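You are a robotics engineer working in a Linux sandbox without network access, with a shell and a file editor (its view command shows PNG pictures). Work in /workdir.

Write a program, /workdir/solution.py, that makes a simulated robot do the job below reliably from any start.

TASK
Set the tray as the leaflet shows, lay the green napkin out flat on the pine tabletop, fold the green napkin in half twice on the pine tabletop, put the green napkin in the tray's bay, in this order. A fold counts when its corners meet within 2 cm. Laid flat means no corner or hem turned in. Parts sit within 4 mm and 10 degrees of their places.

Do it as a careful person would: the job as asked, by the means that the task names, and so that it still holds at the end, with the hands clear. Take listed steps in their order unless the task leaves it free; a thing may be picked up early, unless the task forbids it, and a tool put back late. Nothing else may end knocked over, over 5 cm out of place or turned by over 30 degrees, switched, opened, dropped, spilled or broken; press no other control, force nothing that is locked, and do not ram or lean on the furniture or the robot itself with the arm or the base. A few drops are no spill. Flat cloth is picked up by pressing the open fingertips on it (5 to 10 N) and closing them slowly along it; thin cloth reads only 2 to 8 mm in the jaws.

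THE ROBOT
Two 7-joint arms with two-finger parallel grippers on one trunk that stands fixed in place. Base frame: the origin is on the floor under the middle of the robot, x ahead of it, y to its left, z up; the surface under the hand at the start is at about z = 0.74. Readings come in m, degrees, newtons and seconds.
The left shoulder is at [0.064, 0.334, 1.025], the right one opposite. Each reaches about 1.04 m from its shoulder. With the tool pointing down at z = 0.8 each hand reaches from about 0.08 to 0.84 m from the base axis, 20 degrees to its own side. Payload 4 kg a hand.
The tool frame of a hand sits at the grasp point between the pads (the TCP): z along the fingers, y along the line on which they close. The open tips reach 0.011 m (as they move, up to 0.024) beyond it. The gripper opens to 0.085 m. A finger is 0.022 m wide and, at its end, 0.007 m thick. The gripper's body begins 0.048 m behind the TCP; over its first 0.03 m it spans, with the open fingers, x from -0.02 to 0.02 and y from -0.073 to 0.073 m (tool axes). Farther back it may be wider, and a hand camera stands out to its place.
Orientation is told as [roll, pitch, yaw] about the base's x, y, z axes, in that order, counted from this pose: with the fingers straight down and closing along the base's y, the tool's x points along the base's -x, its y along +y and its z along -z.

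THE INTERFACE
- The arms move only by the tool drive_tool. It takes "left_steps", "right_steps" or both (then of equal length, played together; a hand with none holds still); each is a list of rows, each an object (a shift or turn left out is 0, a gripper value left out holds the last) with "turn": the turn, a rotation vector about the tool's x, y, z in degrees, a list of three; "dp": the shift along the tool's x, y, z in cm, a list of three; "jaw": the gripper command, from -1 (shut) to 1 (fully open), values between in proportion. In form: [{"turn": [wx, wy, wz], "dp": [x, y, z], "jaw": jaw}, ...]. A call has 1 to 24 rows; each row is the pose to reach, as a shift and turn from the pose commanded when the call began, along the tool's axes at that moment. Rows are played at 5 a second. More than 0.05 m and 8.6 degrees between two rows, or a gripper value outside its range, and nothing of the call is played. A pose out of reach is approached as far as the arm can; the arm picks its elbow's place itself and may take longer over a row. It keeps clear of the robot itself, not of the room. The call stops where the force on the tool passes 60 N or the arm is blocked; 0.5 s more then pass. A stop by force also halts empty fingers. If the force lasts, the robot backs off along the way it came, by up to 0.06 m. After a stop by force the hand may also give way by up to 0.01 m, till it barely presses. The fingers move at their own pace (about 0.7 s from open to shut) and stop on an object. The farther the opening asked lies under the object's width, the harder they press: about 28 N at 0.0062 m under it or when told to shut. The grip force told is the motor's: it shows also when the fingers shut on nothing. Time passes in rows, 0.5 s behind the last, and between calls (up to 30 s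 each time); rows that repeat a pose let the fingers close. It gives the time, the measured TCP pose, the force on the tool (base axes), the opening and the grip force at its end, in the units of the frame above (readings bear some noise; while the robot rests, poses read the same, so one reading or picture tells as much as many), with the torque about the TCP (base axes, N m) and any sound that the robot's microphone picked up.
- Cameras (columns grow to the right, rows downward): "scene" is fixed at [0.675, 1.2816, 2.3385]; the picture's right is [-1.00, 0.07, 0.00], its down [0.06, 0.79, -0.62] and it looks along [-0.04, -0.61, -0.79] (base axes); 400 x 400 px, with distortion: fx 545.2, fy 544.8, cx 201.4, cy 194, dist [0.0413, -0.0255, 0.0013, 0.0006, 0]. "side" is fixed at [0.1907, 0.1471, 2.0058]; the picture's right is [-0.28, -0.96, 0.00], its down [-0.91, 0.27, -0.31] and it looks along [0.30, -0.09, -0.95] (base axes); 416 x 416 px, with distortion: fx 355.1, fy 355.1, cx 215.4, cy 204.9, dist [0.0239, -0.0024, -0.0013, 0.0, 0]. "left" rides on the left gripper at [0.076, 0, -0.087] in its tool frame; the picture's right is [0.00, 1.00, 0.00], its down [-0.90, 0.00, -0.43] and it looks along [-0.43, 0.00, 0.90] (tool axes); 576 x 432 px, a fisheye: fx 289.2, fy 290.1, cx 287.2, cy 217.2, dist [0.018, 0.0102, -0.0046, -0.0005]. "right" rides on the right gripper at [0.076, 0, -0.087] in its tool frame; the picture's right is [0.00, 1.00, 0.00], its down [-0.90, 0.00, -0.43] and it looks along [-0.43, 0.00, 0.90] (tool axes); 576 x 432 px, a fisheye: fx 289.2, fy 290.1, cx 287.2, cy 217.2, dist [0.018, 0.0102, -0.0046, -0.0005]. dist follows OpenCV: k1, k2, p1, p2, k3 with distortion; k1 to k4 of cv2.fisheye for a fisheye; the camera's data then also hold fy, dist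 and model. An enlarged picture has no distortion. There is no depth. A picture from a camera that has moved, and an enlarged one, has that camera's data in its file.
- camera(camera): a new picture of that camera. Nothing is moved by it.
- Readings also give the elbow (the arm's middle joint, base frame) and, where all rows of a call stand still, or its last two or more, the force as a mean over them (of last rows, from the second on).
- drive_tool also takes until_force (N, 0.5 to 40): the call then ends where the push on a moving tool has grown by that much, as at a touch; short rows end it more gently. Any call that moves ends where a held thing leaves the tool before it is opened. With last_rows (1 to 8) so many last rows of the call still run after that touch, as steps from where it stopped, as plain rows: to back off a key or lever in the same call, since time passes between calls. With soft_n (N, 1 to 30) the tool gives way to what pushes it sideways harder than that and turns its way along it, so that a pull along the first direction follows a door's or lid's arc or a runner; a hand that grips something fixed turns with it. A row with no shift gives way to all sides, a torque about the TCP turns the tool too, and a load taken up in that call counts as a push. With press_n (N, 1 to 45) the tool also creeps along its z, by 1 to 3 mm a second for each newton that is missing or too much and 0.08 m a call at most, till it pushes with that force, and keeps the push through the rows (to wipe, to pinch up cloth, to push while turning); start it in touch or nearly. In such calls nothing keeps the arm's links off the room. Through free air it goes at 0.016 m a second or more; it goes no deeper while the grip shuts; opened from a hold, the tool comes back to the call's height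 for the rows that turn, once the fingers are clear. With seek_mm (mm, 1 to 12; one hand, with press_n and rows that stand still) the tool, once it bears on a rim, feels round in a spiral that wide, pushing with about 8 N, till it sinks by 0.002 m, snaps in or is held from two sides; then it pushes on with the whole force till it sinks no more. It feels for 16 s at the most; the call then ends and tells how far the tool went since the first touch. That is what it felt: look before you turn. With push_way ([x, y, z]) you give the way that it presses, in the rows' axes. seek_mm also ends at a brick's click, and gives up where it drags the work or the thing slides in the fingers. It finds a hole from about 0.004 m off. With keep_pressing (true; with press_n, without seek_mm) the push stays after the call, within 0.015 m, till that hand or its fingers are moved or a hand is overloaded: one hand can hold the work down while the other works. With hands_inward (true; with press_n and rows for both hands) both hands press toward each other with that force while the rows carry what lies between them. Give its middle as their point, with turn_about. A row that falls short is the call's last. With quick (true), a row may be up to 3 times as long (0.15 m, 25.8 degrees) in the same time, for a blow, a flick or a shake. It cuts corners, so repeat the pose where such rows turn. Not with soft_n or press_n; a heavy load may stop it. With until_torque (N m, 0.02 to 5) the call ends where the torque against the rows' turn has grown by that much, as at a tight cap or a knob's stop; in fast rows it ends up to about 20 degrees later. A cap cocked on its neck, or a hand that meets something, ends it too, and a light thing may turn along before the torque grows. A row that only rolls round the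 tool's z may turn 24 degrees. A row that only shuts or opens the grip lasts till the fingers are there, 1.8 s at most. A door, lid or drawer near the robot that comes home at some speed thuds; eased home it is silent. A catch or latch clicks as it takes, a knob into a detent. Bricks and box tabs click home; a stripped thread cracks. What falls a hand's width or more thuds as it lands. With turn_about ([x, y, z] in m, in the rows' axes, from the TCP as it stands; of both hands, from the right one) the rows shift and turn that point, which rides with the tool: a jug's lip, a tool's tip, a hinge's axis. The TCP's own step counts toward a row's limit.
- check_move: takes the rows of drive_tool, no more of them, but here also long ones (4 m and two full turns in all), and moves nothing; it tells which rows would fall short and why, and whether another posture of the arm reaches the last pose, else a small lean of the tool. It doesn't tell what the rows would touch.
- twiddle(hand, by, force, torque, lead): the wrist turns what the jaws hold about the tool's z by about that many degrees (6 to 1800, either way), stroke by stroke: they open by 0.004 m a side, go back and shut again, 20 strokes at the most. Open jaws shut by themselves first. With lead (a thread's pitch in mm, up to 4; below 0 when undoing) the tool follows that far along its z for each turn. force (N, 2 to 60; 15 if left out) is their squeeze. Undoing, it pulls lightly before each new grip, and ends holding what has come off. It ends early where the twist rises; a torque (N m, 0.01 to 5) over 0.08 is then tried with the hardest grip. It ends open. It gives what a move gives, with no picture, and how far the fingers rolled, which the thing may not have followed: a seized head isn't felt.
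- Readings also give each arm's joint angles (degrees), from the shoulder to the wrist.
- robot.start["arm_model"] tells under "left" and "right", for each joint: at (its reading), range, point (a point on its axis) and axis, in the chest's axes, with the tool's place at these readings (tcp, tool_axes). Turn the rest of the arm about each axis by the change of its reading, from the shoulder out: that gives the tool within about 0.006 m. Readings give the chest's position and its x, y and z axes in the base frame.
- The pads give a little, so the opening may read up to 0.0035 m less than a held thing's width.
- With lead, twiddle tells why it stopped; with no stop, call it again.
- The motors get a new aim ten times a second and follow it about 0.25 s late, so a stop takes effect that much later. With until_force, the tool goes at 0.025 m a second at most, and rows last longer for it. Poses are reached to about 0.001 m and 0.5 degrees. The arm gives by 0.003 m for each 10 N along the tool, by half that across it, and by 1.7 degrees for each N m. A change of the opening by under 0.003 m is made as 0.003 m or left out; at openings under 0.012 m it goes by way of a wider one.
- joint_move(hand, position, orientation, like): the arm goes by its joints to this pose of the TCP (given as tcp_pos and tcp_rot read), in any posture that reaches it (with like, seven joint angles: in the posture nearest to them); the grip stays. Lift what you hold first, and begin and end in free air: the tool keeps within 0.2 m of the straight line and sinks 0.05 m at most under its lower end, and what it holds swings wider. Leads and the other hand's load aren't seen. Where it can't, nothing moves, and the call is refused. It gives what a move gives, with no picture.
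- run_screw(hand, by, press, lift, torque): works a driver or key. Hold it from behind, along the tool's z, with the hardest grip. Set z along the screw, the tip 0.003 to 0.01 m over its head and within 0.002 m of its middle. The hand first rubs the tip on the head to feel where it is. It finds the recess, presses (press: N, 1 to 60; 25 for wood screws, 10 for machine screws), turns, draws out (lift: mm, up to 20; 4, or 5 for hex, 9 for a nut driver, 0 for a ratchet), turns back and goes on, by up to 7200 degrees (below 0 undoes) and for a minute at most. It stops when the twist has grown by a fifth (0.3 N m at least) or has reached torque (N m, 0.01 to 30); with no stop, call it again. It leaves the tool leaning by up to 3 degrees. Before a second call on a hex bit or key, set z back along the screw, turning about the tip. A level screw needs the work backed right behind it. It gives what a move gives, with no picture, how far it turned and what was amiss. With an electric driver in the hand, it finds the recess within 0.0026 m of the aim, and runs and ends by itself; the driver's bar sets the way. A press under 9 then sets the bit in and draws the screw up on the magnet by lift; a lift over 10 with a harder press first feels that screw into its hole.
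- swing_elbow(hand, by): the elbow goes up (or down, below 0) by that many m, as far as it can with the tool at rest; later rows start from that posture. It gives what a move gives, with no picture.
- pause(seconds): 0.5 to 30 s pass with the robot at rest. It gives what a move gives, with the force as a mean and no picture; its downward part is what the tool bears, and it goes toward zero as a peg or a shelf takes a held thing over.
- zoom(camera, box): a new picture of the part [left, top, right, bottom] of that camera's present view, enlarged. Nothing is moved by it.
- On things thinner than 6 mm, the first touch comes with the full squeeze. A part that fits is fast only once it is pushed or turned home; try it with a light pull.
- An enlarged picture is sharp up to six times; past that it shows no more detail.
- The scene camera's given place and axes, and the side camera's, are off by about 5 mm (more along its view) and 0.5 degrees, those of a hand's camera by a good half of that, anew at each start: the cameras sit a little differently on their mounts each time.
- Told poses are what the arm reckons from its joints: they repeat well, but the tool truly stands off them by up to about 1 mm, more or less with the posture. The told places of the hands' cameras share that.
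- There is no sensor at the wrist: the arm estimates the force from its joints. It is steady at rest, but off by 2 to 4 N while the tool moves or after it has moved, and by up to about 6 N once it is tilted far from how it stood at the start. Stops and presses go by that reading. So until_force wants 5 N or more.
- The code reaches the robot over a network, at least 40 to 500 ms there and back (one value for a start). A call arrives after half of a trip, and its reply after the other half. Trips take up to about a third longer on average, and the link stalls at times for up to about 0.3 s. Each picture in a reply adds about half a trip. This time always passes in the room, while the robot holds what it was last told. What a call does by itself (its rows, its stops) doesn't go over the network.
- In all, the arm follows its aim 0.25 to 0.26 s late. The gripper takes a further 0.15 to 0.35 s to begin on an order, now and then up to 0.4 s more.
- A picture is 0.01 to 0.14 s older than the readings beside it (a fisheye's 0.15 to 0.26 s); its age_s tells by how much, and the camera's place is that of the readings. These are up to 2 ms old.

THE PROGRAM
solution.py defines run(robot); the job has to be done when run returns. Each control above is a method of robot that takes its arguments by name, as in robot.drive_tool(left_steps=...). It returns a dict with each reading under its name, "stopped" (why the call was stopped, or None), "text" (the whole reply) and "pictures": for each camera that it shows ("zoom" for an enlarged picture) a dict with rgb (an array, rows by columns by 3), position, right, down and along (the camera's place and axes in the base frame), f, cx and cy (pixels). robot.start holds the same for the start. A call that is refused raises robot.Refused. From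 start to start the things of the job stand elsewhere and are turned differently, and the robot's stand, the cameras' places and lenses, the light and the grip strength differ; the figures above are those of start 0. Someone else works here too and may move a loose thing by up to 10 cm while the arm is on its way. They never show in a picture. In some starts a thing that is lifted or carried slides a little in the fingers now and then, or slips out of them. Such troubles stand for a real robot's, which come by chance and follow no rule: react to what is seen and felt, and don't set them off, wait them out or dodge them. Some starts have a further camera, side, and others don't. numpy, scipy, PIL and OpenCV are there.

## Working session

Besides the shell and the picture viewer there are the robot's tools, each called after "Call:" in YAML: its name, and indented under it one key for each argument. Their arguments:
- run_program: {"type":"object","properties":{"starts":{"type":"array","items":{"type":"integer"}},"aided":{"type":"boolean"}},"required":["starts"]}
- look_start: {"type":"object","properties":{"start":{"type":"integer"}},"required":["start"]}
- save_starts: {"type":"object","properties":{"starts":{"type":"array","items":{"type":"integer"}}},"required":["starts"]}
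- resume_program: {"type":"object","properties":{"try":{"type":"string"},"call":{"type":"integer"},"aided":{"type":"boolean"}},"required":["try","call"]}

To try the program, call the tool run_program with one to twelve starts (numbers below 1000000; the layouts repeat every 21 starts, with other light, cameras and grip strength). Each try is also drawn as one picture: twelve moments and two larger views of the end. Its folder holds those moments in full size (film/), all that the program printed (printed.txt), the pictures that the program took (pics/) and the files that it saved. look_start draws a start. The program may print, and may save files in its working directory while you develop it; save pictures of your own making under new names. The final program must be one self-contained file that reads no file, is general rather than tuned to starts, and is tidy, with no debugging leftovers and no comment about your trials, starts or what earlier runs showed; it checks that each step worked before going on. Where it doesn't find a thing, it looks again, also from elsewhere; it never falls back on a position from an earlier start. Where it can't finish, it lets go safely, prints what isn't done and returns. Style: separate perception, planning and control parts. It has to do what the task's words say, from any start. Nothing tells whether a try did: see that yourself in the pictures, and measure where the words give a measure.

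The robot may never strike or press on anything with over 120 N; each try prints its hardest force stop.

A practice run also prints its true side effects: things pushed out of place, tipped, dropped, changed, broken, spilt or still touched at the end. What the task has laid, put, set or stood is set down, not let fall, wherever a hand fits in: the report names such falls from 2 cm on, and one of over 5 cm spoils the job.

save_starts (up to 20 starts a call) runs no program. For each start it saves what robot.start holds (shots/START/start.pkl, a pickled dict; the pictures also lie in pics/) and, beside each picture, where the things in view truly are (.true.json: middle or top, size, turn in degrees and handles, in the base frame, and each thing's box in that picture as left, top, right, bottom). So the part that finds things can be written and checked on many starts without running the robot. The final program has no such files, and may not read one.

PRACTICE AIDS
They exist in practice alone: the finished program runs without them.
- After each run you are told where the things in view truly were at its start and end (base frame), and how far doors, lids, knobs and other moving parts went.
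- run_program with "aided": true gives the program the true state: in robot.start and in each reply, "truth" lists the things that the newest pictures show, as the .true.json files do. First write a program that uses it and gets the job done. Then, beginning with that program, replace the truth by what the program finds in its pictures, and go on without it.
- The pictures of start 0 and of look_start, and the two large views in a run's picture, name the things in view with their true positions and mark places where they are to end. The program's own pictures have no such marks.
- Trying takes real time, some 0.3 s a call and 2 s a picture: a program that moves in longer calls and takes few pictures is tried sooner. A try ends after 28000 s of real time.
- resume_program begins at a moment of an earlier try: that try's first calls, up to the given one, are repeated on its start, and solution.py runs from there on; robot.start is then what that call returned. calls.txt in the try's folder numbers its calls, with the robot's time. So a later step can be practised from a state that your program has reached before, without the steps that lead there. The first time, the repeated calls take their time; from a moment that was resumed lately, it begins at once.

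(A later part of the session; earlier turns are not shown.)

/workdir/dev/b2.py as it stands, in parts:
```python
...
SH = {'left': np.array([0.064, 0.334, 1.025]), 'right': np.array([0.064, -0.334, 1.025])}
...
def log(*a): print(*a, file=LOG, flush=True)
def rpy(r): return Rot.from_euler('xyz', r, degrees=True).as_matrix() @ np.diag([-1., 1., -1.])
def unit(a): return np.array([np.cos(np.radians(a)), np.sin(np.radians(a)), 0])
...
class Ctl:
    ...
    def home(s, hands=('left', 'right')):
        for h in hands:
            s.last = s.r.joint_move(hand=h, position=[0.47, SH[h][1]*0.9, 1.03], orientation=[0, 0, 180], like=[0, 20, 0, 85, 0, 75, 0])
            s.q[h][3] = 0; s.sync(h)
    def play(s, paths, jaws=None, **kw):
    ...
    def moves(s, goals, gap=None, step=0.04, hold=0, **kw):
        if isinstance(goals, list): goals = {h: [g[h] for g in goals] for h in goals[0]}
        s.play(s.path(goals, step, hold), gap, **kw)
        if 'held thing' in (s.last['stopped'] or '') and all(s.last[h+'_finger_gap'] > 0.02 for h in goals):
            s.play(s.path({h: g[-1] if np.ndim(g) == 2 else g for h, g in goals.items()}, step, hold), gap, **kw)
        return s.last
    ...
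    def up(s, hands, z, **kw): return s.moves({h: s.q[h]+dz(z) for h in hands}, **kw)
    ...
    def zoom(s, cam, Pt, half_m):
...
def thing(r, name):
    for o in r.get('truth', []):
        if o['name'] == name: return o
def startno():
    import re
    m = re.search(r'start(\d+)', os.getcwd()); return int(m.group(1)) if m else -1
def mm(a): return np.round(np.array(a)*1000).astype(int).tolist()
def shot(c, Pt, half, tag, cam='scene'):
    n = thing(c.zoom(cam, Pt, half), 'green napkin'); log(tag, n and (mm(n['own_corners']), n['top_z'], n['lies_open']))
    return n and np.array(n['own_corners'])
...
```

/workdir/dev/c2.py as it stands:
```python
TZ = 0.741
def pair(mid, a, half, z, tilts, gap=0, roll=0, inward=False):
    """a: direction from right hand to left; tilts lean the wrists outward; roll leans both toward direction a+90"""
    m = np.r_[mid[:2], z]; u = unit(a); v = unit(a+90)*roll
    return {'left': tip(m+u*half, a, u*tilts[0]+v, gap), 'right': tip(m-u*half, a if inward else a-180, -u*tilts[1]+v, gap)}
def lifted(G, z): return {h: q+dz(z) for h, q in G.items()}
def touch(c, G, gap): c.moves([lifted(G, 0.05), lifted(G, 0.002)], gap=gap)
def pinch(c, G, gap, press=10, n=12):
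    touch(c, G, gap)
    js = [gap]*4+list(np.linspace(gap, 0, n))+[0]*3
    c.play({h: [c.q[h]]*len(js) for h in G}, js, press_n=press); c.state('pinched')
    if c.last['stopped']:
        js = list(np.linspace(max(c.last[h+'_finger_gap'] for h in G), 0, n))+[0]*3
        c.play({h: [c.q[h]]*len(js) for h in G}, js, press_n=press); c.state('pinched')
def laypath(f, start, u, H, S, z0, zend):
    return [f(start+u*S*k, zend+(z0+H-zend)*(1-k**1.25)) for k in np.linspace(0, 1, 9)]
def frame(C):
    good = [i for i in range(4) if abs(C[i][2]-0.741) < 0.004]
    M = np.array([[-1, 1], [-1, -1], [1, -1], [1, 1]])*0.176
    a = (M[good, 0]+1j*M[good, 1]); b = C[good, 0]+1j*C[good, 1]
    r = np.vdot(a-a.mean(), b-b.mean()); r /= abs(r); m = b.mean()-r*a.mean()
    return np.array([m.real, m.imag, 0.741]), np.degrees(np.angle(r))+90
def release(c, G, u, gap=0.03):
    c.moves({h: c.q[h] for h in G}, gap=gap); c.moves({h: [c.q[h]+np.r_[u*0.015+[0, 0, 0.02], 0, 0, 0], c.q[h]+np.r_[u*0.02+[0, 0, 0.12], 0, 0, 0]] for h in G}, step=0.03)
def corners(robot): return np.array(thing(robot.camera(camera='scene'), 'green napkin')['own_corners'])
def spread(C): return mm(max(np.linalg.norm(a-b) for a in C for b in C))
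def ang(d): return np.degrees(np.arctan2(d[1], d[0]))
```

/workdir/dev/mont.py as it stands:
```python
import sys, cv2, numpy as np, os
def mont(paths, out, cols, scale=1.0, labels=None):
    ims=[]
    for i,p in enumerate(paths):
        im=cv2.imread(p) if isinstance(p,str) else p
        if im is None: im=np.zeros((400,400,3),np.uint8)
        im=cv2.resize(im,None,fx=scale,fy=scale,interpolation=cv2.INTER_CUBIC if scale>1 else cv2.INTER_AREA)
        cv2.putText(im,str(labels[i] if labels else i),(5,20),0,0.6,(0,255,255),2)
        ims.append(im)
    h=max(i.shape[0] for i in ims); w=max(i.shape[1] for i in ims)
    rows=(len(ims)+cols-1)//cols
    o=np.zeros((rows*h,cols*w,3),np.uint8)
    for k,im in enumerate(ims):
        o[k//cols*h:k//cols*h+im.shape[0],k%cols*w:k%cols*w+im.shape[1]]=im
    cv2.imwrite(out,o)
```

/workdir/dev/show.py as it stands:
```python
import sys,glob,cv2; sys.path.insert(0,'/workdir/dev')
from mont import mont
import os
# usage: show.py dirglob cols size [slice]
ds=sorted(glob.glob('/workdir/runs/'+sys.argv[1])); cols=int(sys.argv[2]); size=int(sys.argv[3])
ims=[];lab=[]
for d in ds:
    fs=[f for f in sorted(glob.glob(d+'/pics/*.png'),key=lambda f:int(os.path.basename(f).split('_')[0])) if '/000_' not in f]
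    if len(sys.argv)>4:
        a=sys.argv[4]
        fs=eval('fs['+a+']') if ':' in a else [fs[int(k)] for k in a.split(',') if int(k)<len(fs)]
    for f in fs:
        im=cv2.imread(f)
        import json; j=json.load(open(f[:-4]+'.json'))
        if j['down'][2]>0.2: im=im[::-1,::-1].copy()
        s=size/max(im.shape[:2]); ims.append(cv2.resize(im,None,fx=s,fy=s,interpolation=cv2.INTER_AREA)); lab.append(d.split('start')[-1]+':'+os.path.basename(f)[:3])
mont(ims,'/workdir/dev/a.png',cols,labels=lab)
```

View /workdir/dev/a.png

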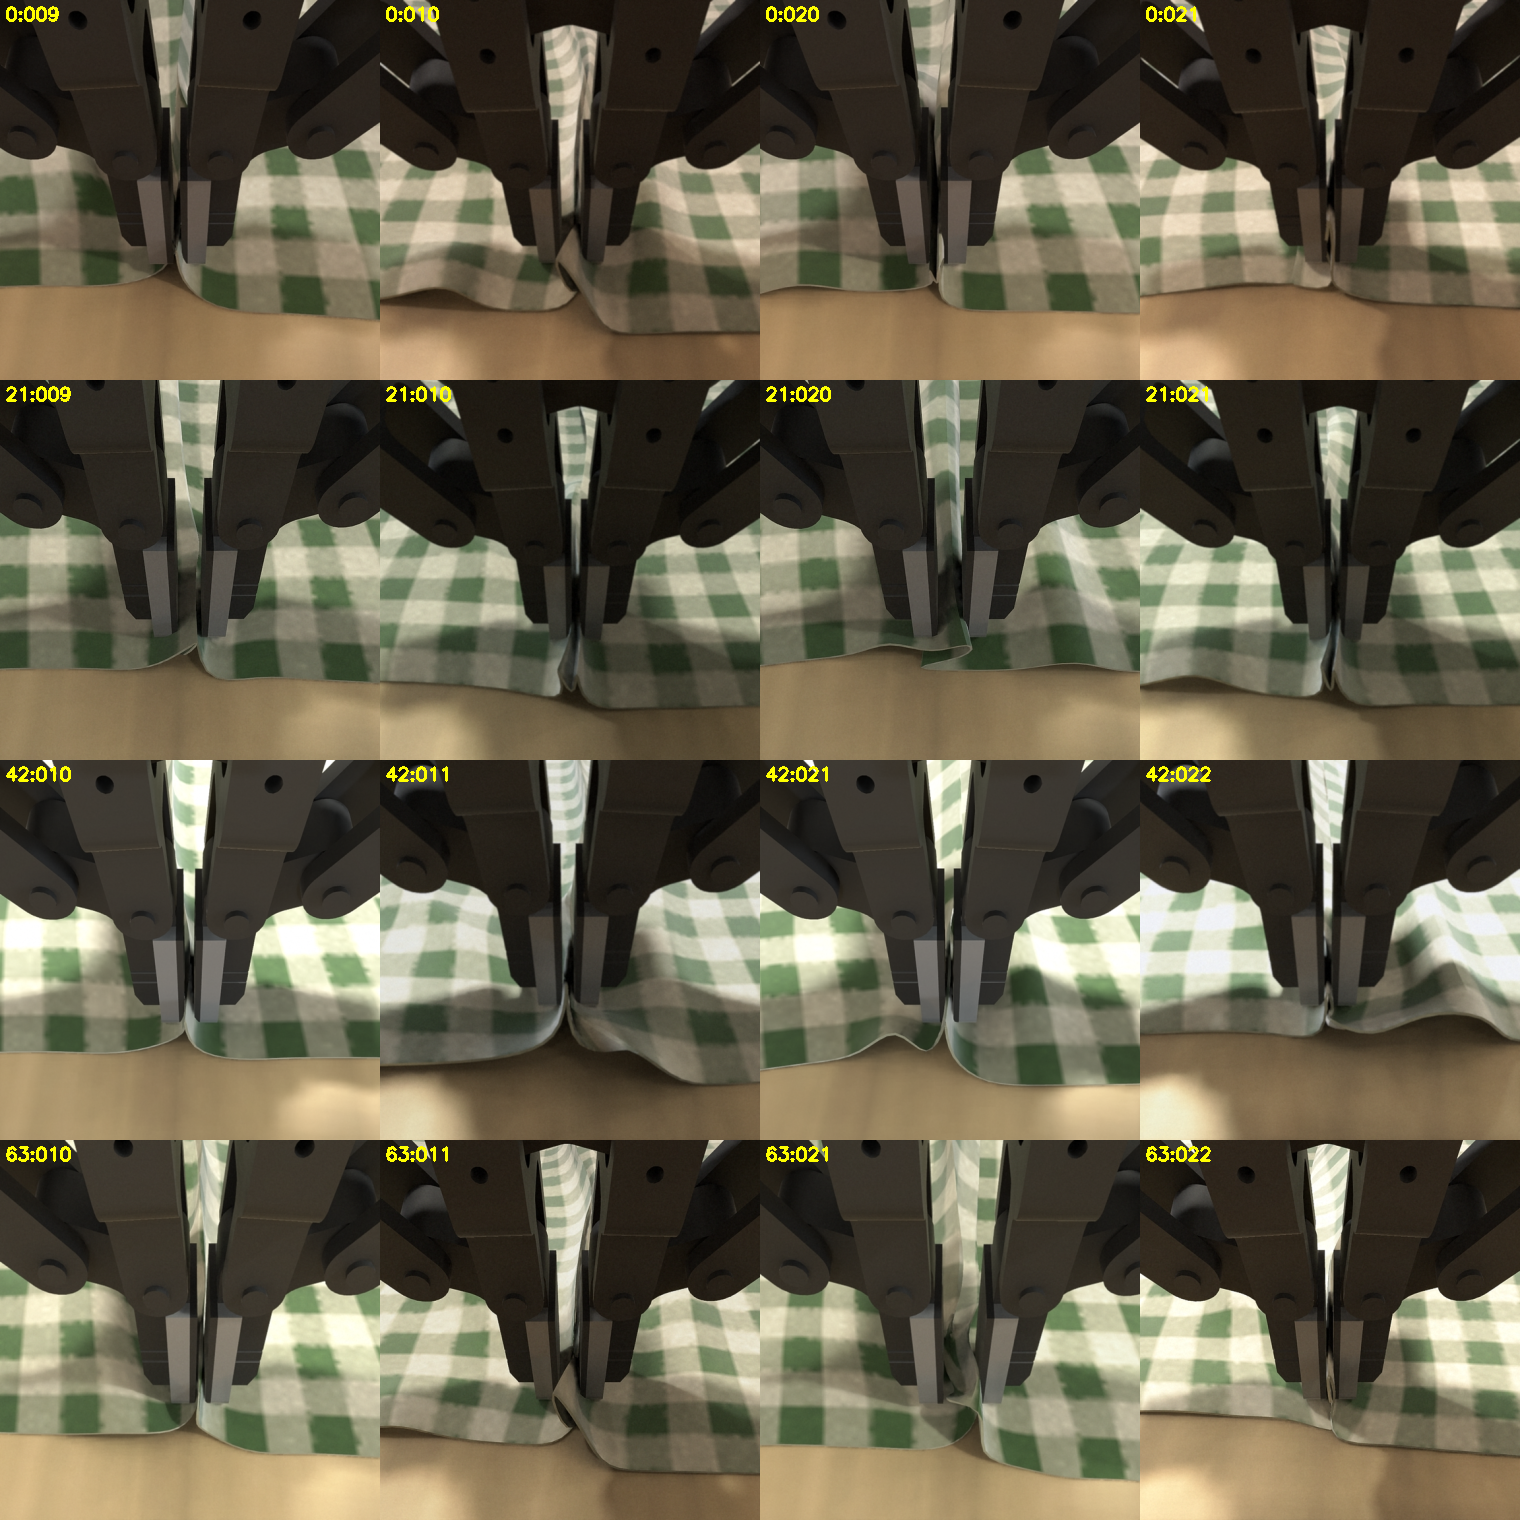

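```bash
cd /workdir; for d in runs/012_* runs/013_* runs/014_*; do echo $d $(stat -c %y $d/pics/000_scene.png | cut -c12-19) $(stat -c %y $d/log.txt | cut -c12-19) $(stat -c %y $d/film.png | cut -c12-19) $(tail -1 $d/calls.txt | cut -c1-60); done; stat -c %y solution.py; head -12 runs/014_start42/calls.txt | cut -c1-200
```

```text
runs/012_start19 00:00:00 03:10:36 00:00:00 31 91.5 s zoom
runs/012_start40 00:00:00 03:10:46 00:00:00 31 86.5 s zoom
runs/012_start61 00:00:00 03:10:10 00:00:00 31 83.4 s zoom
runs/012_start82 00:00:00 03:08:40 00:00:00 31 78.2 s zoom
runs/013_start2 00:00:00 03:22:37 00:00:00 24 79.5 s drive_tool
runs/013_start33 00:00:00 03:19:27 00:00:00 7 26.4 s drive_tool
runs/013_start52 00:00:00 03:19:43 00:00:00 7 29.5 s drive_tool
runs/013_start82 00:00:00 03:20:33 00:00:00 11 41.3 s drive_tool
runs/014_start0 00:00:00 03:40:02 00:00:00 48 116.0 s camera
runs/014_start21 00:00:00 03:43:51 00:00:00 48 140.2 s camera
runs/014_start42 00:00:00 03:43:23 00:00:00 49 146.3 s camera
runs/014_start63 00:00:00 03:42:59 00:00:00 49 146.0 s camera
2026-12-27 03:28:39.996756535 +0000
1 8.3 s joint_move
2 16.6 s joint_move
3 20.1 s drive_tool
4 21.9 s drive_tool
5 34.8 s drive_tool
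6 35.1 s zoom
7 35.5 s zoom
8 37.4 s drive_tool
9 38.5 s drive_tool
10 50.4 s drive_tool
11 51.6 s drive_tool
12 51.8 s camera
```

```bash
cd /workdir
python3 - <<'EOF'
s=open('dev/c2.py').read()
a=s.index('def pinch'); b=s.index('def laypath')
s=s[:a]+'''def pinch(c, G, gap, press=8, step=0.0032):
    touch(c, G, gap)
    js = [gap]*3+list(np.arange(gap-step, 0.008, -step))+[0]*4
    for k in range(5):
        c.play({h: [c.q[h]]*len(js[:24]) for h in G}, js[:24], press_n=press)
        if c.last['stopped']:
            now = max(c.last[h+'_finger_gap'] for h in G); js = [j for j in js if j < now-0.002] or [0]*3
        else: js = js[24:]
        if not js: break
def gaps(c): return [(c.last[h+'_finger_gap'], c.last[h+'_grasp_force']) for h in SH]
'''+s[b:]
open('dev/c2.py','w').write(s)
EOF
cat > dev/m.py <<'EOF'
def main(robot):
    c = Ctl(robot); v = startno(); var = v//21
    g2, p2, hs2 = [(0.05, 8, 0.066), (0.075, 8, 0.066), (0.06, 5, 0.066), (0.06, 15, 0.066), (0.06, 25, 0.066), (0.04, 10, 0.066), (0.06, 8, 0.075), (0, 8, 0.066)][var]
    log('start', v, g2, p2, hs2)
    C = np.array(thing(robot.start, 'green napkin')['own_corners']); t = np.array(thing(robot.start, 'guest tray')['centre'])
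    c.home()
    tl = (-8, 15)
    m, a = frame(C); g = 0.05; hs = 0.15
    G = pair(m, a, hs, TZ, tl, g, inward=True); c.moves(lifted(G, 0.12), gap=g)
    pinch(c, G, g); g0 = gaps(c); c.up(G, 0.02, step=0.007); log('p1', g0, gaps(c))
    A = 0; u = unit(A-90); H = 0.168
    f = lambda p, z: pair(p, A, hs+0.001, z, tl, roll=-15, inward=True)
    c.moves(pair(m, a, hs+0.001, TZ+H+0.02, tl, inward=True), step=0.025)
    st = np.array([t[0]-0.005, t[1]+0.38, 0])
    c.moves([pair(m+(st-m)*k, a+(A-a)*k, hs+0.001, TZ+H+0.02, tl, roll=-15*k, inward=True) for k in np.linspace(0, 1, 9)], step=0.02, hold=3)
    c.moves([f(st, TZ+H)]+laypath(f, st, u, H-0.005, 0.19, TZ, 0.748), step=0.018)
    release(c, G, u)
    C = shot(c, st+u*0.1+[0, 0, TZ], 0.22, 'fold1'); log('ERR1', mm(C[3]-C[0]), mm(C[2]-C[1]), 'hem-spine', mm((C.mean(0)-st-u*0.19)@u))
    hem = C.mean(0); a = ang(C[0]+C[3]-C[1]-C[2]); m = hem+unit(a-90)*0.084
    g = g2 or 0.06; tl = (8, 20); hs = hs2
    c.moves([pair(m, 45, 0.17, 0.88, (-12, 18), g, inward=True), pair(m, 90, 0.17, 0.88, (0, 18), g, inward=True), pair(m, 90, 0.17, 0.88, tl, g)], gap=g)
    G = pair(m, a+90, hs, 0.743, tl, g)
    c.moves(lifted(G, 0.08))
    if not g2:
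        touch(c, G, g); c.play({h: [c.q[h]]*4 for h in G}, press_n=8)
        c.moves({h: c.q[h]+[0, 0.04, 0, 0, 0, 0] for h in G}, step=0.008, press_n=8); c.up(G, 0.05)
        log('drag', mm(corners(robot)-C)); return
    pinch(c, G, g, p2); g0 = gaps(c)
    c.zoom('left', c.q['left'][:3]-[0, 0, 0.01], 0.045)
    c.up(G, 0.02, step=0.007); log('p2', g0, gaps(c))
    f = lambda p, z, r=15: pair(p, 90, hs, z, tl, roll=r)
    c.moves([f(m, 0.8, 0), f(m, TZ+H+0.02)], step=0.025); shot(c, m+[0, 0, 0.08], 0.15, 'lifted')
    u = -unit(0); st = np.array([t[0]+0.05, m[1], 0])
    c.moves(f(st, TZ+H+0.02), step=0.02, hold=3)
    c.moves(laypath(f, st, u, H-0.005, 0.19, TZ, 0.75), step=0.018)
    release(c, G, u)
    c.moves(pair(m, 90, 0.16, 0.9, tl, g, roll=10), gap=g)
    C = shot(c, m, 0.16, 'fold2'); log('ERR2', spread(C), 'hem-spine', mm((C.mean(0)-st-u*0.19)@u))
EOF
cat dev/b2.py dev/c2.py dev/m.py > solution.py
```

```text
(no output)
```

Call:
run_program:
  starts: [0,21,42,63,84,105,126,147]
  aided: true

```text
start 0: the program ran to its end; ended at 79 s after 27 calls; force stops 0; side effects: none; picture: runs/015_start0/film.png
truly, at the start (base frame, m): copper cup middle [0.554, -0.364, 0.76], turned -65.0 degrees; copper cup middle [0.787, -0.336, 0.76], turned 67.0 degrees; salt shaker middle [0.378, -0.364, 0.769], turned -26.0 degrees; pepper shaker middle [0.375, -0.511, 0.769], turned -60.0 degrees; mini white pumpkin middle [0.466, -0.447, 0.76], turned -93.0 degrees; mini orange pumpkin middle [0.438, -0.367, 0.761], turned -81.0 degrees; thanks card middle [0.695, -0.387, 0.776], turned -85.0 degrees; votive candle middle [0.484, -0.529, 0.774], turned 29.0 degrees; votive candle middle [0.536, -0.444, 0.774], turned 42.0 degrees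; green napkin middle [0.523, 0.172, 0.74], its own corners [[0.335, 0.347, 0.741], [0.351, -0.006, 0.741], [0.702, 0.003, 0.741], [0.686, 0.356, 0.741]], 100% lying open; pine tabletop top [0.64, 0.0, 0.74], turned -90.0 degrees; tray's bay top [0.484, -0.17, 0.748], turned -90.0 degrees; card block middle [0.695, -0.387, 0.748], turned -85.0 degrees; guest tray middle [0.545, -0.17, 0.753], turned -90.0 degrees
truly, at the end (base frame, m): copper cup middle [0.554, -0.364, 0.76], turned -65.0 degrees; copper cup middle [0.787, -0.336, 0.76], turned 67.0 degrees; salt shaker middle [0.378, -0.364, 0.769], turned -26.0 degrees; pepper shaker middle [0.375, -0.511, 0.769], turned -60.0 degrees; mini white pumpkin middle [0.466, -0.447, 0.76], turned -93.0 degrees; mini orange pumpkin middle [0.438, -0.367, 0.761], turned -81.0 degrees; thanks card middle [0.695, -0.387, 0.776], turned -85.0 degrees; votive candle middle [0.484, -0.529, 0.774], turned 29.0 degrees; votive candle middle [0.536, -0.444, 0.774], turned 42.0 degrees; green napkin middle [0.485, 0.061, 0.748], its own corners [[0.569, 0.171, 0.741], [0.543, 0.174, 0.741], [0.517, 0.047, 0.741], [0.564, 0.014, 0.741]], 30% lying open; pine tabletop top [0.64, 0.0, 0.74], turned -90.0 degrees; tray's bay top [0.484, -0.17, 0.748], turned -90.0 degrees; guest tray middle [0.545, -0.17, 0.753], turned -90.0 degrees; tray leaflet middle [0.849, -0.05, 0.873], turned -90.0 degrees; card block middle [0.695, -0.387, 0.748], turned -85.0 degrees

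start 21: the program ran to its end; ended at 94 s after 29 calls; force stops 0; side effects: none; picture: runs/015_start21/film.png
truly, at the start (base frame, m): copper cup middle [0.554, -0.364, 0.76], turned -65.0 degrees; copper cup middle [0.787, -0.336, 0.76], turned 67.0 degrees; salt shaker middle [0.378, -0.365, 0.769], turned -26.0 degrees; pepper shaker middle [0.375, -0.511, 0.769], turned -60.0 degrees; mini white pumpkin middle [0.466, -0.447, 0.76], turned -93.0 degrees; mini orange pumpkin middle [0.437, -0.367, 0.761], turned -81.0 degrees; thanks card middle [0.695, -0.387, 0.776], turned -85.0 degrees; votive candle middle [0.483, -0.529, 0.774], turned 29.0 degrees; votive candle middle [0.536, -0.445, 0.774], turned 42.0 degrees; green napkin middle [0.523, 0.171, 0.74], its own corners [[0.335, 0.346, 0.741], [0.351, -0.007, 0.741], [0.702, 0.003, 0.741], [0.686, 0.355, 0.741]], 100% lying open; pine tabletop top [0.64, 0.0, 0.74], turned -90.0 degrees; tray's bay top [0.484, -0.17, 0.748], turned -90.0 degrees; guest tray middle [0.545, -0.17, 0.753], turned -90.0 degrees; card block middle [0.695, -0.387, 0.748], turned -85.0 degrees
truly, at the end (base frame, m): copper cup middle [0.554, -0.364, 0.76], turned -65.0 degrees; copper cup middle [0.787, -0.336, 0.76], turned 67.0 degrees; salt shaker middle [0.378, -0.365, 0.769], turned -26.0 degrees; pepper shaker middle [0.375, -0.511, 0.769], turned -60.0 degrees; mini white pumpkin middle [0.466, -0.447, 0.76], turned -93.0 degrees; mini orange pumpkin middle [0.437, -0.367, 0.761], turned -81.0 degrees; thanks card middle [0.695, -0.387, 0.776], turned -85.0 degrees; votive candle middle [0.483, -0.529, 0.774], turned 29.0 degrees; votive candle middle [0.536, -0.445, 0.774], turned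 42.0 degrees; green napkin middle [0.447, 0.125, 0.755], its own corners [[0.366, 0.221, 0.741], [0.398, 0.155, 0.741], [0.429, 0.172, 0.741], [0.591, 0.062, 0.741]], 32% lying open; pine tabletop top [0.64, 0.0, 0.74], turned -90.0 degrees; tray's bay top [0.484, -0.17, 0.748], turned -90.0 degrees; guest tray middle [0.545, -0.17, 0.753], turned -90.0 degrees; tray leaflet middle [0.849, -0.05, 0.873], turned -90.0 degrees; card block middle [0.695, -0.387, 0.748], turned -85.0 degrees

start 42: the program ran to its end; ended at 102 s after 27 calls; force stops 0; side effects: none; picture: runs/015_start42/film.png
truly, at the start (base frame, m): copper cup middle [0.554, -0.364, 0.76], turned -65.0 degrees; copper cup middle [0.787, -0.336, 0.76], turned 67.0 degrees; salt shaker middle [0.378, -0.365, 0.769], turned -26.0 degrees; pepper shaker middle [0.375, -0.511, 0.769], turned -60.0 degrees; mini white pumpkin middle [0.466, -0.447, 0.76], turned -93.0 degrees; mini orange pumpkin middle [0.437, -0.367, 0.761], turned -81.0 degrees; thanks card middle [0.695, -0.387, 0.776], turned -85.0 degrees; votive candle middle [0.483, -0.529, 0.774], turned 29.0 degrees; votive candle middle [0.536, -0.445, 0.774], turned 42.0 degrees; green napkin middle [0.523, 0.171, 0.74], its own corners [[0.335, 0.346, 0.741], [0.351, -0.007, 0.741], [0.702, 0.003, 0.741], [0.686, 0.355, 0.741]], 100% lying open; pine tabletop top [0.64, 0.0, 0.74], turned -90.0 degrees; tray's bay top [0.484, -0.17, 0.748], turned -90.0 degrees; guest tray middle [0.545, -0.17, 0.753], turned -90.0 degrees; card block middle [0.695, -0.387, 0.748], turned -85.0 degrees; tray leaflet middle [0.849, -0.05, 0.873], turned -90.0 degrees
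truly, at the end (base frame, m): copper cup middle [0.554, -0.364, 0.76], turned -65.0 degrees; copper cup middle [0.787, -0.336, 0.76], turned 67.0 degrees; salt shaker middle [0.378, -0.365, 0.769], turned -26.0 degrees; pepper shaker middle [0.375, -0.511, 0.769], turned -60.0 degrees; mini white pumpkin middle [0.466, -0.447, 0.76], turned -93.0 degrees; mini orange pumpkin middle [0.437, -0.367, 0.761], turned -81.0 degrees; thanks card middle [0.695, -0.387, 0.776], turned -85.0 degrees; votive candle middle [0.483, -0.529, 0.774], turned 29.0 degrees; votive candle middle [0.536, -0.445, 0.774], turned 42.0 degrees; green napkin middle [0.476, 0.057, 0.747], its own corners [[0.571, 0.136, 0.741], [0.543, 0.168, 0.742], [0.554, 0.066, 0.741], [0.587, 0.064, 0.741]], 29% lying open; pine tabletop top [0.64, 0.0, 0.74], turned -90.0 degrees; tray's bay top [0.484, -0.17, 0.748], turned -90.0 degrees; guest tray middle [0.545, -0.17, 0.753], turned -90.0 degrees; tray leaflet middle [0.849, -0.05, 0.873], turned -90.0 degrees; card block middle [0.695, -0.387, 0.748], turned -85.0 degrees

start 63: the program ran to its end; ended at 95 s after 31 calls; force stops 0; side effects: none; picture: runs/015_start63/film.png
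truly, at the start (base frame, m): copper cup middle [0.554, -0.364, 0.76], turned -65.0 degrees; copper cup middle [0.787, -0.336, 0.76], turned 67.0 degrees; salt shaker middle [0.378, -0.365, 0.769], turned -26.0 degrees; pepper shaker middle [0.375, -0.511, 0.769], turned -60.0 degrees; mini white pumpkin middle [0.466, -0.447, 0.76], turned -93.0 degrees; mini orange pumpkin middle [0.437, -0.367, 0.761], turned -81.0 degrees; thanks card middle [0.695, -0.387, 0.776], turned -85.0 degrees; votive candle middle [0.483, -0.529, 0.774], turned 29.0 degrees; votive candle middle [0.536, -0.445, 0.774], turned 42.0 degrees; green napkin middle [0.523, 0.171, 0.74], its own corners [[0.335, 0.346, 0.741], [0.351, -0.007, 0.741], [0.702, 0.003, 0.741], [0.686, 0.355, 0.741]], 100% lying open; pine tabletop top [0.64, 0.0, 0.74], turned -90.0 degrees; tray's bay top [0.484, -0.17, 0.748], turned -90.0 degrees; guest tray middle [0.545, -0.17, 0.753], turned -90.0 degrees; card block middle [0.695, -0.387, 0.748], turned -85.0 degrees; tray leaflet middle [0.849, -0.05, 0.873], turned -90.0 degrees
truly, at the end (base frame, m): copper cup middle [0.554, -0.364, 0.76], turned -65.0 degrees; copper cup middle [0.787, -0.336, 0.76], turned 67.0 degrees; salt shaker middle [0.378, -0.365, 0.769], turned -26.0 degrees; pepper shaker middle [0.375, -0.511, 0.769], turned -60.0 degrees; mini white pumpkin middle [0.466, -0.447, 0.76], turned -93.0 degrees; mini orange pumpkin middle [0.437, -0.367, 0.761], turned -81.0 degrees; thanks card middle [0.695, -0.387, 0.776], turned -85.0 degrees; votive candle middle [0.483, -0.529, 0.774], turned 29.0 degrees; votive candle middle [0.536, -0.445, 0.774], turned 42.0 degrees; green napkin middle [0.467, 0.131, 0.756], its own corners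 [[0.583, 0.18, 0.75], [0.424, 0.146, 0.741], [0.445, 0.157, 0.741], [0.498, 0.114, 0.741]], 22% lying open; pine tabletop top [0.64, 0.0, 0.74], turned -90.0 degrees; tray's bay top [0.484, -0.17, 0.748], turned -90.0 degrees; guest tray middle [0.545, -0.17, 0.753], turned -90.0 degrees; card block middle [0.695, -0.387, 0.748], turned -85.0 degrees; tray leaflet middle [0.849, -0.05, 0.873], turned -90.0 degrees

start 84: the program ran to its end; ended at 84 s after 20 calls; force stops 0; side effects: gt napkin is still touched; picture: runs/015_start84/film.png
truly, at the start (base frame, m): copper cup middle [0.554, -0.364, 0.76], turned -65.0 degrees; copper cup middle [0.787, -0.336, 0.76], turned 67.0 degrees; salt shaker middle [0.378, -0.365, 0.769], turned -26.0 degrees; pepper shaker middle [0.375, -0.511, 0.769], turned -60.0 degrees; mini white pumpkin middle [0.466, -0.447, 0.76], turned -93.0 degrees; mini orange pumpkin middle [0.437, -0.367, 0.761], turned -81.0 degrees; thanks card middle [0.695, -0.387, 0.776], turned -85.0 degrees; votive candle middle [0.483, -0.529, 0.774], turned 29.0 degrees; votive candle middle [0.536, -0.445, 0.774], turned 42.0 degrees; green napkin middle [0.523, 0.171, 0.74], its own corners [[0.335, 0.346, 0.741], [0.351, -0.007, 0.741], [0.702, 0.003, 0.741], [0.686, 0.355, 0.741]], 100% lying open; pine tabletop top [0.64, 0.0, 0.74], turned -90.0 degrees; tray's bay top [0.484, -0.17, 0.748], turned -90.0 degrees; guest tray middle [0.545, -0.17, 0.753], turned -90.0 degrees; tray leaflet middle [0.849, -0.05, 0.873], turned -90.0 degrees; card block middle [0.695, -0.387, 0.748], turned -85.0 degrees
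truly, at the end (base frame, m): copper cup middle [0.554, -0.364, 0.76], turned -65.0 degrees; copper cup middle [0.787, -0.336, 0.76], turned 67.0 degrees; salt shaker middle [0.378, -0.365, 0.769], turned -26.0 degrees; pepper shaker middle [0.375, -0.511, 0.769], turned -60.0 degrees; mini white pumpkin middle [0.466, -0.447, 0.76], turned -93.0 degrees; mini orange pumpkin middle [0.437, -0.367, 0.761], turned -81.0 degrees; thanks card middle [0.695, -0.387, 0.776], turned -85.0 degrees; votive candle middle [0.483, -0.529, 0.774], turned 29.0 degrees; votive candle middle [0.536, -0.445, 0.774], turned 42.0 degrees; green napkin middle [0.462, 0.145, 0.75], its own corners [[0.564, 0.261, 0.741], [0.351, 0.179, 0.741], [0.309, 0.147, 0.739], [0.573, 0.24, 0.742]], 30% lying open; pine tabletop top [0.64, 0.0, 0.74], turned -90.0 degrees; tray's bay top [0.484, -0.17, 0.748], turned -90.0 degrees; guest tray middle [0.545, -0.17, 0.753], turned -90.0 degrees; tray leaflet middle [0.849, -0.05, 0.873], turned -90.0 degrees

start 105: the program ran to its end; ended at 87 s after 27 calls; force stops 0; side effects: none; picture: runs/015_start105/film.png
truly, at the start (base frame, m): copper cup middle [0.554, -0.364, 0.76], turned -65.0 degrees; copper cup middle [0.787, -0.336, 0.76], turned 67.0 degrees; salt shaker middle [0.378, -0.365, 0.769], turned -26.0 degrees; pepper shaker middle [0.375, -0.511, 0.769], turned -60.0 degrees; mini white pumpkin middle [0.466, -0.447, 0.76], turned -93.0 degrees; mini orange pumpkin middle [0.437, -0.367, 0.761], turned -81.0 degrees; thanks card middle [0.695, -0.387, 0.776], turned -85.0 degrees; votive candle middle [0.483, -0.529, 0.774], turned 29.0 degrees; votive candle middle [0.536, -0.445, 0.774],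 turned 42.0 degrees; green napkin middle [0.523, 0.171, 0.74], its own corners [[0.335, 0.346, 0.741], [0.351, -0.007, 0.741], [0.702, 0.003, 0.741], [0.686, 0.355, 0.741]], 100% lying open; pine tabletop top [0.64, 0.0, 0.74], turned -90.0 degrees; tray's bay top [0.484, -0.17, 0.748], turned -90.0 degrees; guest tray middle [0.545, -0.17, 0.753], turned -90.0 degrees; card block middle [0.695, -0.387, 0.748], turned -85.0 degrees; tray leaflet middle [0.849, -0.05, 0.873], turned -90.0 degrees
truly, at the end (base frame, m): copper cup middle [0.554, -0.364, 0.76], turned -65.0 degrees; copper cup middle [0.787, -0.336, 0.76], turned 67.0 degrees; salt shaker middle [0.378, -0.365, 0.769], turned -26.0 degrees; pepper shaker middle [0.375, -0.511, 0.769], turned -60.0 degrees; mini white pumpkin middle [0.466, -0.447, 0.76], turned -93.0 degrees; mini orange pumpkin middle [0.437, -0.367, 0.761], turned -81.0 degrees; thanks card middle [0.695, -0.387, 0.776], turned -85.0 degrees; votive candle middle [0.483, -0.529, 0.774], turned 29.0 degrees; votive candle middle [0.536, -0.445, 0.774], turned 42.0 degrees; green napkin middle [0.487, 0.066, 0.75], its own corners [[0.581, 0.147, 0.741], [0.539, 0.181, 0.742], [0.528, 0.024, 0.741], [0.597, 0.069, 0.744]], 30% lying open; pine tabletop top [0.64, 0.0, 0.74], turned -90.0 degrees; tray's bay top [0.484, -0.17, 0.748], turned -90.0 degrees; guest tray middle [0.545, -0.17, 0.753], turned -90.0 degrees; tray leaflet middle [0.849, -0.05, 0.873], turned -90.0 degrees; card block middle [0.695, -0.387, 0.748], turned -85.0 degrees

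start 126: the program ran to its end; ended at 92 s after 27 calls; force stops 0; side effects: none; picture: runs/015_start126/film.png
truly, at the start (base frame, m): copper cup middle [0.554, -0.364, 0.76], turned -65.0 degrees; copper cup middle [0.787, -0.336, 0.76], turned 67.0 degrees; salt shaker middle [0.378, -0.365, 0.769], turned -26.0 degrees; pepper shaker middle [0.375, -0.511, 0.769], turned -60.0 degrees; mini white pumpkin middle [0.466, -0.447, 0.76], turned -93.0 degrees; mini orange pumpkin middle [0.437, -0.367, 0.761], turned -81.0 degrees; thanks card middle [0.695, -0.387, 0.776], turned -85.0 degrees; votive candle middle [0.483, -0.529, 0.774], turned 29.0 degrees; votive candle middle [0.536, -0.445, 0.774], turned 42.0 degrees; green napkin middle [0.523, 0.171, 0.74], its own corners [[0.335, 0.346, 0.741], [0.351, -0.007, 0.741], [0.702, 0.003, 0.741], [0.686, 0.355, 0.741]], 100% lying open; pine tabletop top [0.64, 0.0, 0.74], turned -90.0 degrees; tray's bay top [0.484, -0.17, 0.748], turned -90.0 degrees; guest tray middle [0.545, -0.17, 0.753], turned -90.0 degrees; tray leaflet middle [0.849, -0.05, 0.873], turned -90.0 degrees; card block middle [0.695, -0.387, 0.748], turned -85.0 degrees
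truly, at the end (base frame, m): copper cup middle [0.554, -0.364, 0.76], turned -65.0 degrees; copper cup middle [0.787, -0.336, 0.76], turned 67.0 degrees; salt shaker middle [0.378, -0.365, 0.769], turned -26.0 degrees; pepper shaker middle [0.375, -0.511, 0.769], turned -60.0 degrees; mini white pumpkin middle [0.466, -0.447, 0.76], turned -93.0 degrees; mini orange pumpkin middle [0.437, -0.367, 0.761], turned -81.0 degrees; thanks card middle [0.695, -0.387, 0.776], turned -85.0 degrees; votive candle middle [0.483, -0.529, 0.774], turned 29.0 degrees; votive candle middle [0.536, -0.445, 0.774], turned 42.0 degrees; green napkin middle [0.488, 0.124, 0.749], its own corners [[0.544, 0.208, 0.742], [0.485, 0.156, 0.741], [0.542, 0.215, 0.741], [0.549, 0.151, 0.742]], 24% lying open; pine tabletop top [0.64, 0.0, 0.74], turned -90.0 degrees; tray's bay top [0.484, -0.17, 0.748], turned -90.0 degrees; guest tray middle [0.545, -0.17, 0.753], turned -90.0 degrees; tray leaflet middle [0.849, -0.05, 0.873], turned -90.0 degrees; card block middle [0.695, -0.387, 0.748], turned -85.0 degrees

start 147: the program ran to its end; ended at 68 s after 21 calls; force stops 0; side effects: none; picture: runs/015_start147/film.png
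truly, at the start (base frame, m): copper cup middle [0.554, -0.364, 0.76], turned -65.0 degrees; copper cup middle [0.787, -0.336, 0.76], turned 67.0 degrees; salt shaker middle [0.378, -0.365, 0.769], turned -26.0 degrees; pepper shaker middle [0.375, -0.511, 0.769], turned -60.0 degrees; mini white pumpkin middle [0.466, -0.447, 0.76], turned -93.0 degrees; mini orange pumpkin middle [0.437, -0.367, 0.761], turned -81.0 degrees; thanks card middle [0.695, -0.387, 0.776], turned -85.0 degrees; votive candle middle [0.483, -0.529, 0.774], turned 29.0 degrees; votive candle middle [0.536, -0.445, 0.774], turned 42.0 degrees; green napkin middle [0.523, 0.171, 0.74], its own corners [[0.335, 0.346, 0.741], [0.351, -0.007, 0.741], [0.702, 0.003, 0.741], [0.686, 0.355, 0.741]], 100% lying open; pine tabletop top [0.64, 0.0, 0.74], turned -90.0 degrees; tray's bay top [0.484, -0.17, 0.748], turned -90.0 degrees; guest tray middle [0.545, -0.17, 0.753], turned -90.0 degrees; card block middle [0.695, -0.387, 0.748], turned -85.0 degrees
truly, at the end (base frame, m): copper cup middle [0.554, -0.364, 0.76], turned -65.0 degrees; copper cup middle [0.787, -0.336, 0.76], turned 67.0 degrees; salt shaker middle [0.378, -0.365, 0.769], turned -26.0 degrees; pepper shaker middle [0.375, -0.511, 0.769], turned -60.0 degrees; mini white pumpkin middle [0.466, -0.447, 0.76], turned -93.0 degrees; mini orange pumpkin middle [0.437, -0.367, 0.761], turned -81.0 degrees; thanks card middle [0.695, -0.387, 0.776], turned -85.0 degrees; votive candle middle [0.483, -0.529, 0.774], turned 29.0 degrees; votive candle middle [0.536, -0.445, 0.774], turned 42.0 degrees; green napkin middle [0.534, 0.114, 0.742], its own corners [[0.725, 0.189, 0.741], [0.373, 0.196, 0.741], [0.35, 0.185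, 0.741], [0.702, 0.202, 0.741]], 52% lying open; pine tabletop top [0.64, 0.0, 0.74], turned -90.0 degrees; tray's bay top [0.484, -0.17, 0.748], turned -90.0 degrees; guest tray middle [0.545, -0.17, 0.753], turned -90.0 degrees; tray leaflet middle [0.849, -0.05, 0.873], turned -90.0 degrees
```

```bash
cd /workdir; for d in runs/015_*; do cat $d/log.txt | grep -v ^fold1 | cut -c1-150; done; python3 dev/show.py '015_*' 8 230 0:4
```

```text
start 0 0.05 8 0.066
p1 [(0.0016, 22.7), (0.002, 27.3)] [(0.0016, 22.4), (0.002, 27.2)]
ERR1 [-18, -35, 0] [-14, -11, 0] hem-spine -138
p2 [(0.0112, 26.5), (0.0084, 23.1)] [(0.0112, 26.0), (0.008, 21.8)]
lifted ([[534, 168, 768], [529, 169, 783], [479, 65, 741], [549, 30, 741]], 0.945, 0.11)
fold2 ([[569, 171, 741], [543, 174, 741], [517, 47, 741], [564, 14, 741]], 0.778, 0.3)
ERR2 161 hem-spine -143
start 105 0.04 10 0.066
p1 [(0.0023, 11.0), (0.0023, 12.2)] [(0.002, 9.8), (0.0023, 11.6)]
ERR1 [-20, 12, -1] [-18, -11, 0] hem-spine -146
p2 [(0.002, 22.6), (0.0032, 6.6)] [(0.002, 22.8), (0.0029, 5.1)]
lifted ([[543, 148, 755], [535, 180, 785], [478, 51, 741], [570, 77, 741]], 0.94, 0.1)
fold2 ([[581, 147, 741], [539, 181, 742], [528, 24, 741], [597, 69, 744]], 0.768, 0.3)
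ERR2 157 hem-spine -156
start 126 0.06 8 0.075
p1 [(0.002, 11.1), (0.002, 21.7)] [(0.002, 11.0), (0.002, 21.6)]
ERR1 [-29, 20, 0] [-25, -14, 0] hem-spine -138
stop: stopped in row 5 (right hand): the held thing le
p2 [(0.0029, 21.9), (0.0, 0.6)] [(0.0029, 22.3), (0.0, 0.1)]
lifted ([[528, 179, 770], [480, 172, 812], [510, 201, 780], [550, 141, 787]], 0.951, 0.11)
fold2 ([[544, 208, 742], [485, 156, 741], [542, 215, 741], [549, 151, 742]], 0.774, 0.24)
ERR2 82 hem-spine -125
start 147 0 8 0.066
p1 [(0.0024, 11.5), (0.0024, 18.8)] [(0.0024, 11.3), (0.0024, 17.7)]
ERR1 [-24, 14, 0] [-24, -13, 0] hem-spine -138
stop: stopped in row 2 (left hand): the held thing lef
drag [[2, 34, 0], [2, 35, 0], [3, 37, 0], [3, 33, 0]]
start 21 0.075 8 0.066
p1 [(0.0, 3.8), (0.0076, 2.9)] [(0.0, 4.0), (0.0019, 20.2)]
ERR1 [245, -120, 0] [-43, -36, 38] hem-spine -131
stop: stopped in row 6 (right hand): the held thing le
stop: stopped in row 4 (right hand): the held thing le
p2 [(0.0065, 12.0), (0.0003, 1.8)] [(0.0059, 12.0), (0.0, 0.1)]
lifted ([[391, 199, 887], [421, 159, 902], [398, 169, 832], [471, 70, 752]], 0.98, 0.13)
fold2 ([[366, 221, 741], [398, 155, 741], [429, 172, 741], [591, 62, 741]], 0.793, 0.32)
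ERR2 276 hem-spine -41
start 42 0.06 5 0.066
p1 [(0.0019, 30.4), (0.0023, 34.9)] [(0.0019, 30.7), (0.0019, 34.5)]
ERR1 [-19, 9, 0] [-18, -18, 0] hem-spine -134
p2 [(0.0099, 39.9), (0.0027, 18.7)] [(0.0099, 39.6), (0.0027, 19.1)]
lifted ([[553, 134, 767], [537, 159, 782], [496, 71, 741], [534, 83, 749]], 0.959, 0.07)
fold2 ([[571, 136, 741], [543, 168, 742], [554, 66, 741], [587, 64, 741]], 0.774, 0.29)
ERR2 113 hem-spine -159
start 63 0.06 15 0.066
stop: stopped in row 5 (left hand): the held thing lef
p1 [(0.0, 5.6), (0.0022, 20.3)] [(0.0, 5.5), (0.0022, 20.5)]
ERR1 [245, -93, 0] [-60, -15, 41] hem-spine -124
stop: stopped in row 5 (right hand): the held thing le
stop: stopped in row 7 (right hand): the held thing le
stop: stopped in row 5 (right hand): the held thing le
stop: stopped in row 2 (right hand): the held thing le
p2 [(0.0043, 32.1), (0.0, 25.5)] [(0.0025, 31.7), (0.0, 25.7)]
lifted ([[431, 140, 757], [418, 161, 887], [378, 172, 829], [432, 66, 741]], 0.957, 0.12)
fold2 ([[583, 180, 750], [424, 146, 741], [445, 157, 741], [498, 114, 741]], 0.781, 0.22)
ERR2 163 hem-spine -82
start 84 0.06 25 0.066
p1 [(0.0007, 22.4), (0.0019, 26.4)] [(0.0007, 20.9), (0.0019, 26.6)]
stop: stopped in row 8 (left hand): the held thing lef
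ERR1 [-9, -27, -1] [-54, -24, -3] hem-spine -183
stop: stopped in row 17 (right hand): the held thing l
short right [  0.514   0.064   0.786 -67.969   6.996 -18.313] [  0.512   0.067   0.772 -67.9     7.487 -18.438] 0.575 
, in play
    if not s.ok: raise RuntimeError('short')
                 ^^^^^^^^^^^^^^^^^^^^^^^^^^^
RuntimeError: short
```

View /workdir/dev/a.png

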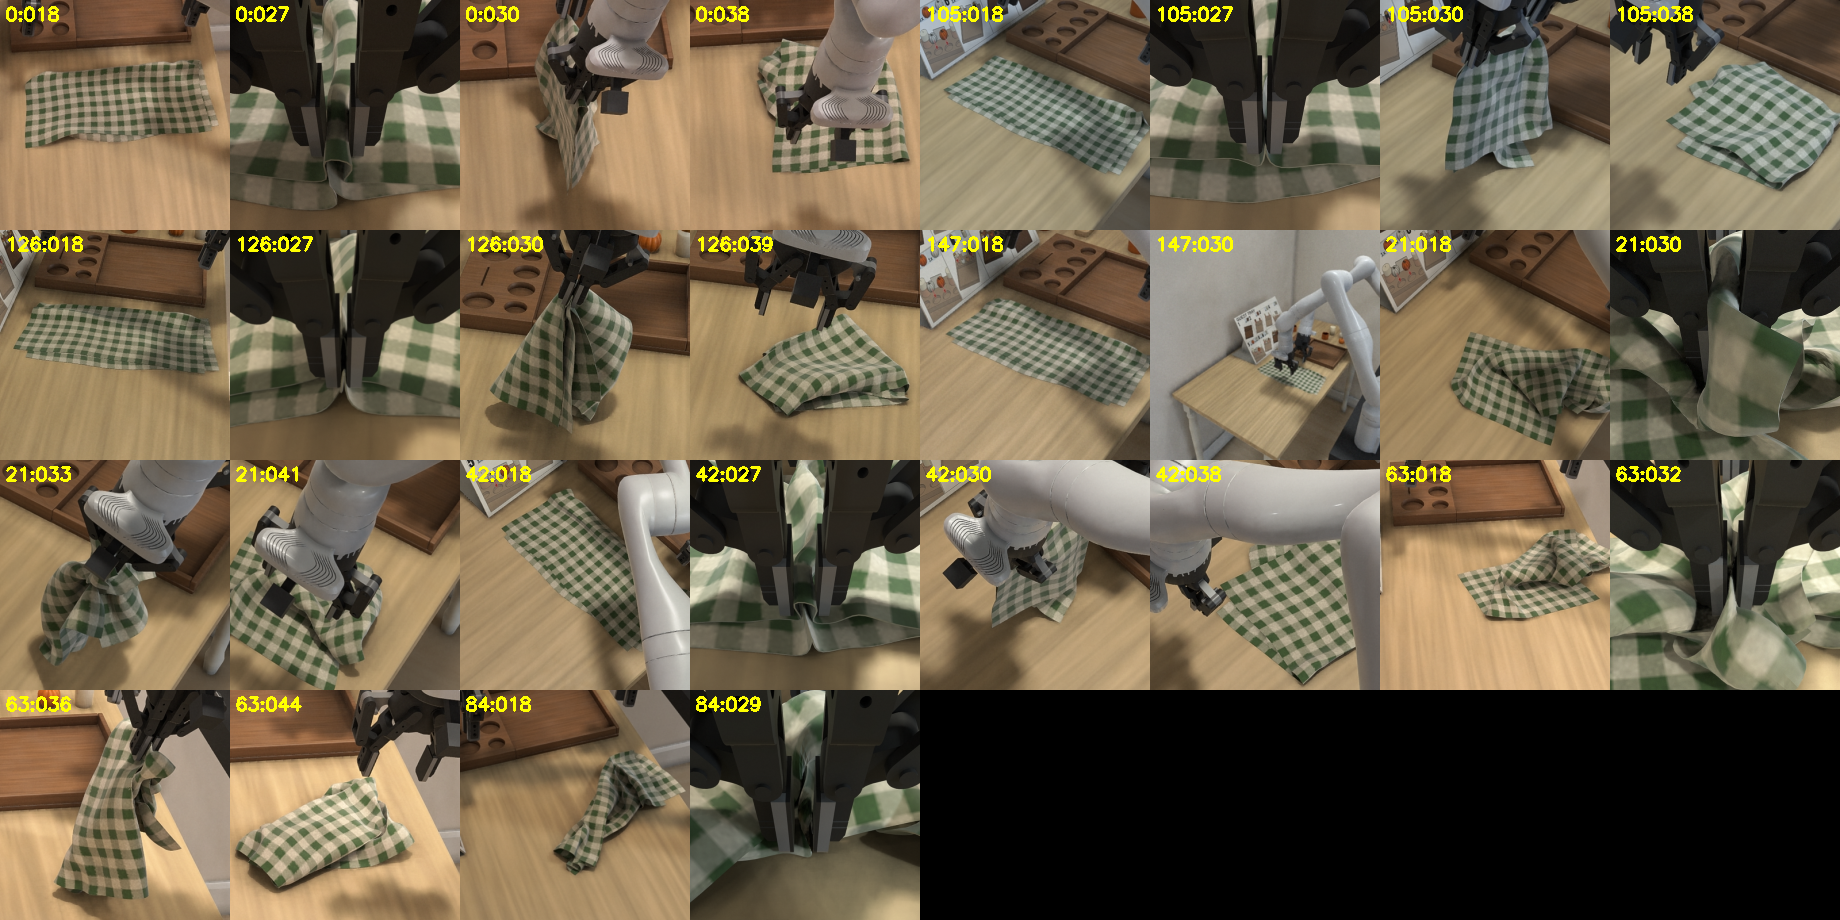

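```bash
cd /workdir
cat > dev/m.py <<'EOF'
def info(c, h):
    r = c.last; R = rpy(r[h+'_tcp_rot']); T = np.array(r[h+'_wrist_torque']); F = np.array(r[h+'_force'])
    return f"{h[0]} roll {np.degrees(np.arcsin(R[2,1])):5.2f} Tx {T@R[:,0]:6.3f} Fy {F@R[:,1]:5.1f} Fz {F[2]:5.1f} z {r[h+'_tcp_pos'][2]:.4f}"
def main(robot):
    c = Ctl(robot); v = startno()
    C = np.array(thing(robot.start, 'green napkin')['own_corners']); t = np.array(thing(robot.start, 'guest tray')['centre'])
    c.home()
    tl = (-8, 15)
    m, a = frame(C); g = 0.05; hs = 0.15
    G = pair(m, a, hs, TZ, tl, g, inward=True); c.moves(lifted(G, 0.12), gap=g)
    touch(c, G, g); log('air', *[info(c, h) for h in G])
    c.play({h: [c.q[h]]*3 for h in G}); log('air', *[info(c, h) for h in G])
    c.play({h: [c.q[h]]*4 for h in G}, press_n=8); log('press', *[info(c, h) for h in G])
    for d in (0, -1, -1, 1, 1, 0.5, 0.5, 1, -1, -1):
        rows = [dict(turn=[d, 0, 0])]*4
        c.last = robot.drive_tool(left_steps=rows, right_steps=rows, press_n=8); log(f'{d:4}', *[info(c, h) for h in G])
    rows = [dict(turn=[1.5, 0, 0])]*3
    c.last = robot.drive_tool(left_steps=rows, right_steps=rows, press_n=8); log('1.5', *[info(c, h) for h in G])
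    rows = [dict()]*8
    c.last = robot.drive_tool(left_steps=rows, right_steps=rows, press_n=8, soft_n=2); log('soft', *[info(c, h) for h in G])
    log(c.last['text'][:900])
EOF
cat dev/b2.py dev/c2.py dev/m.py > solution.py
```

```text
(no output)
```

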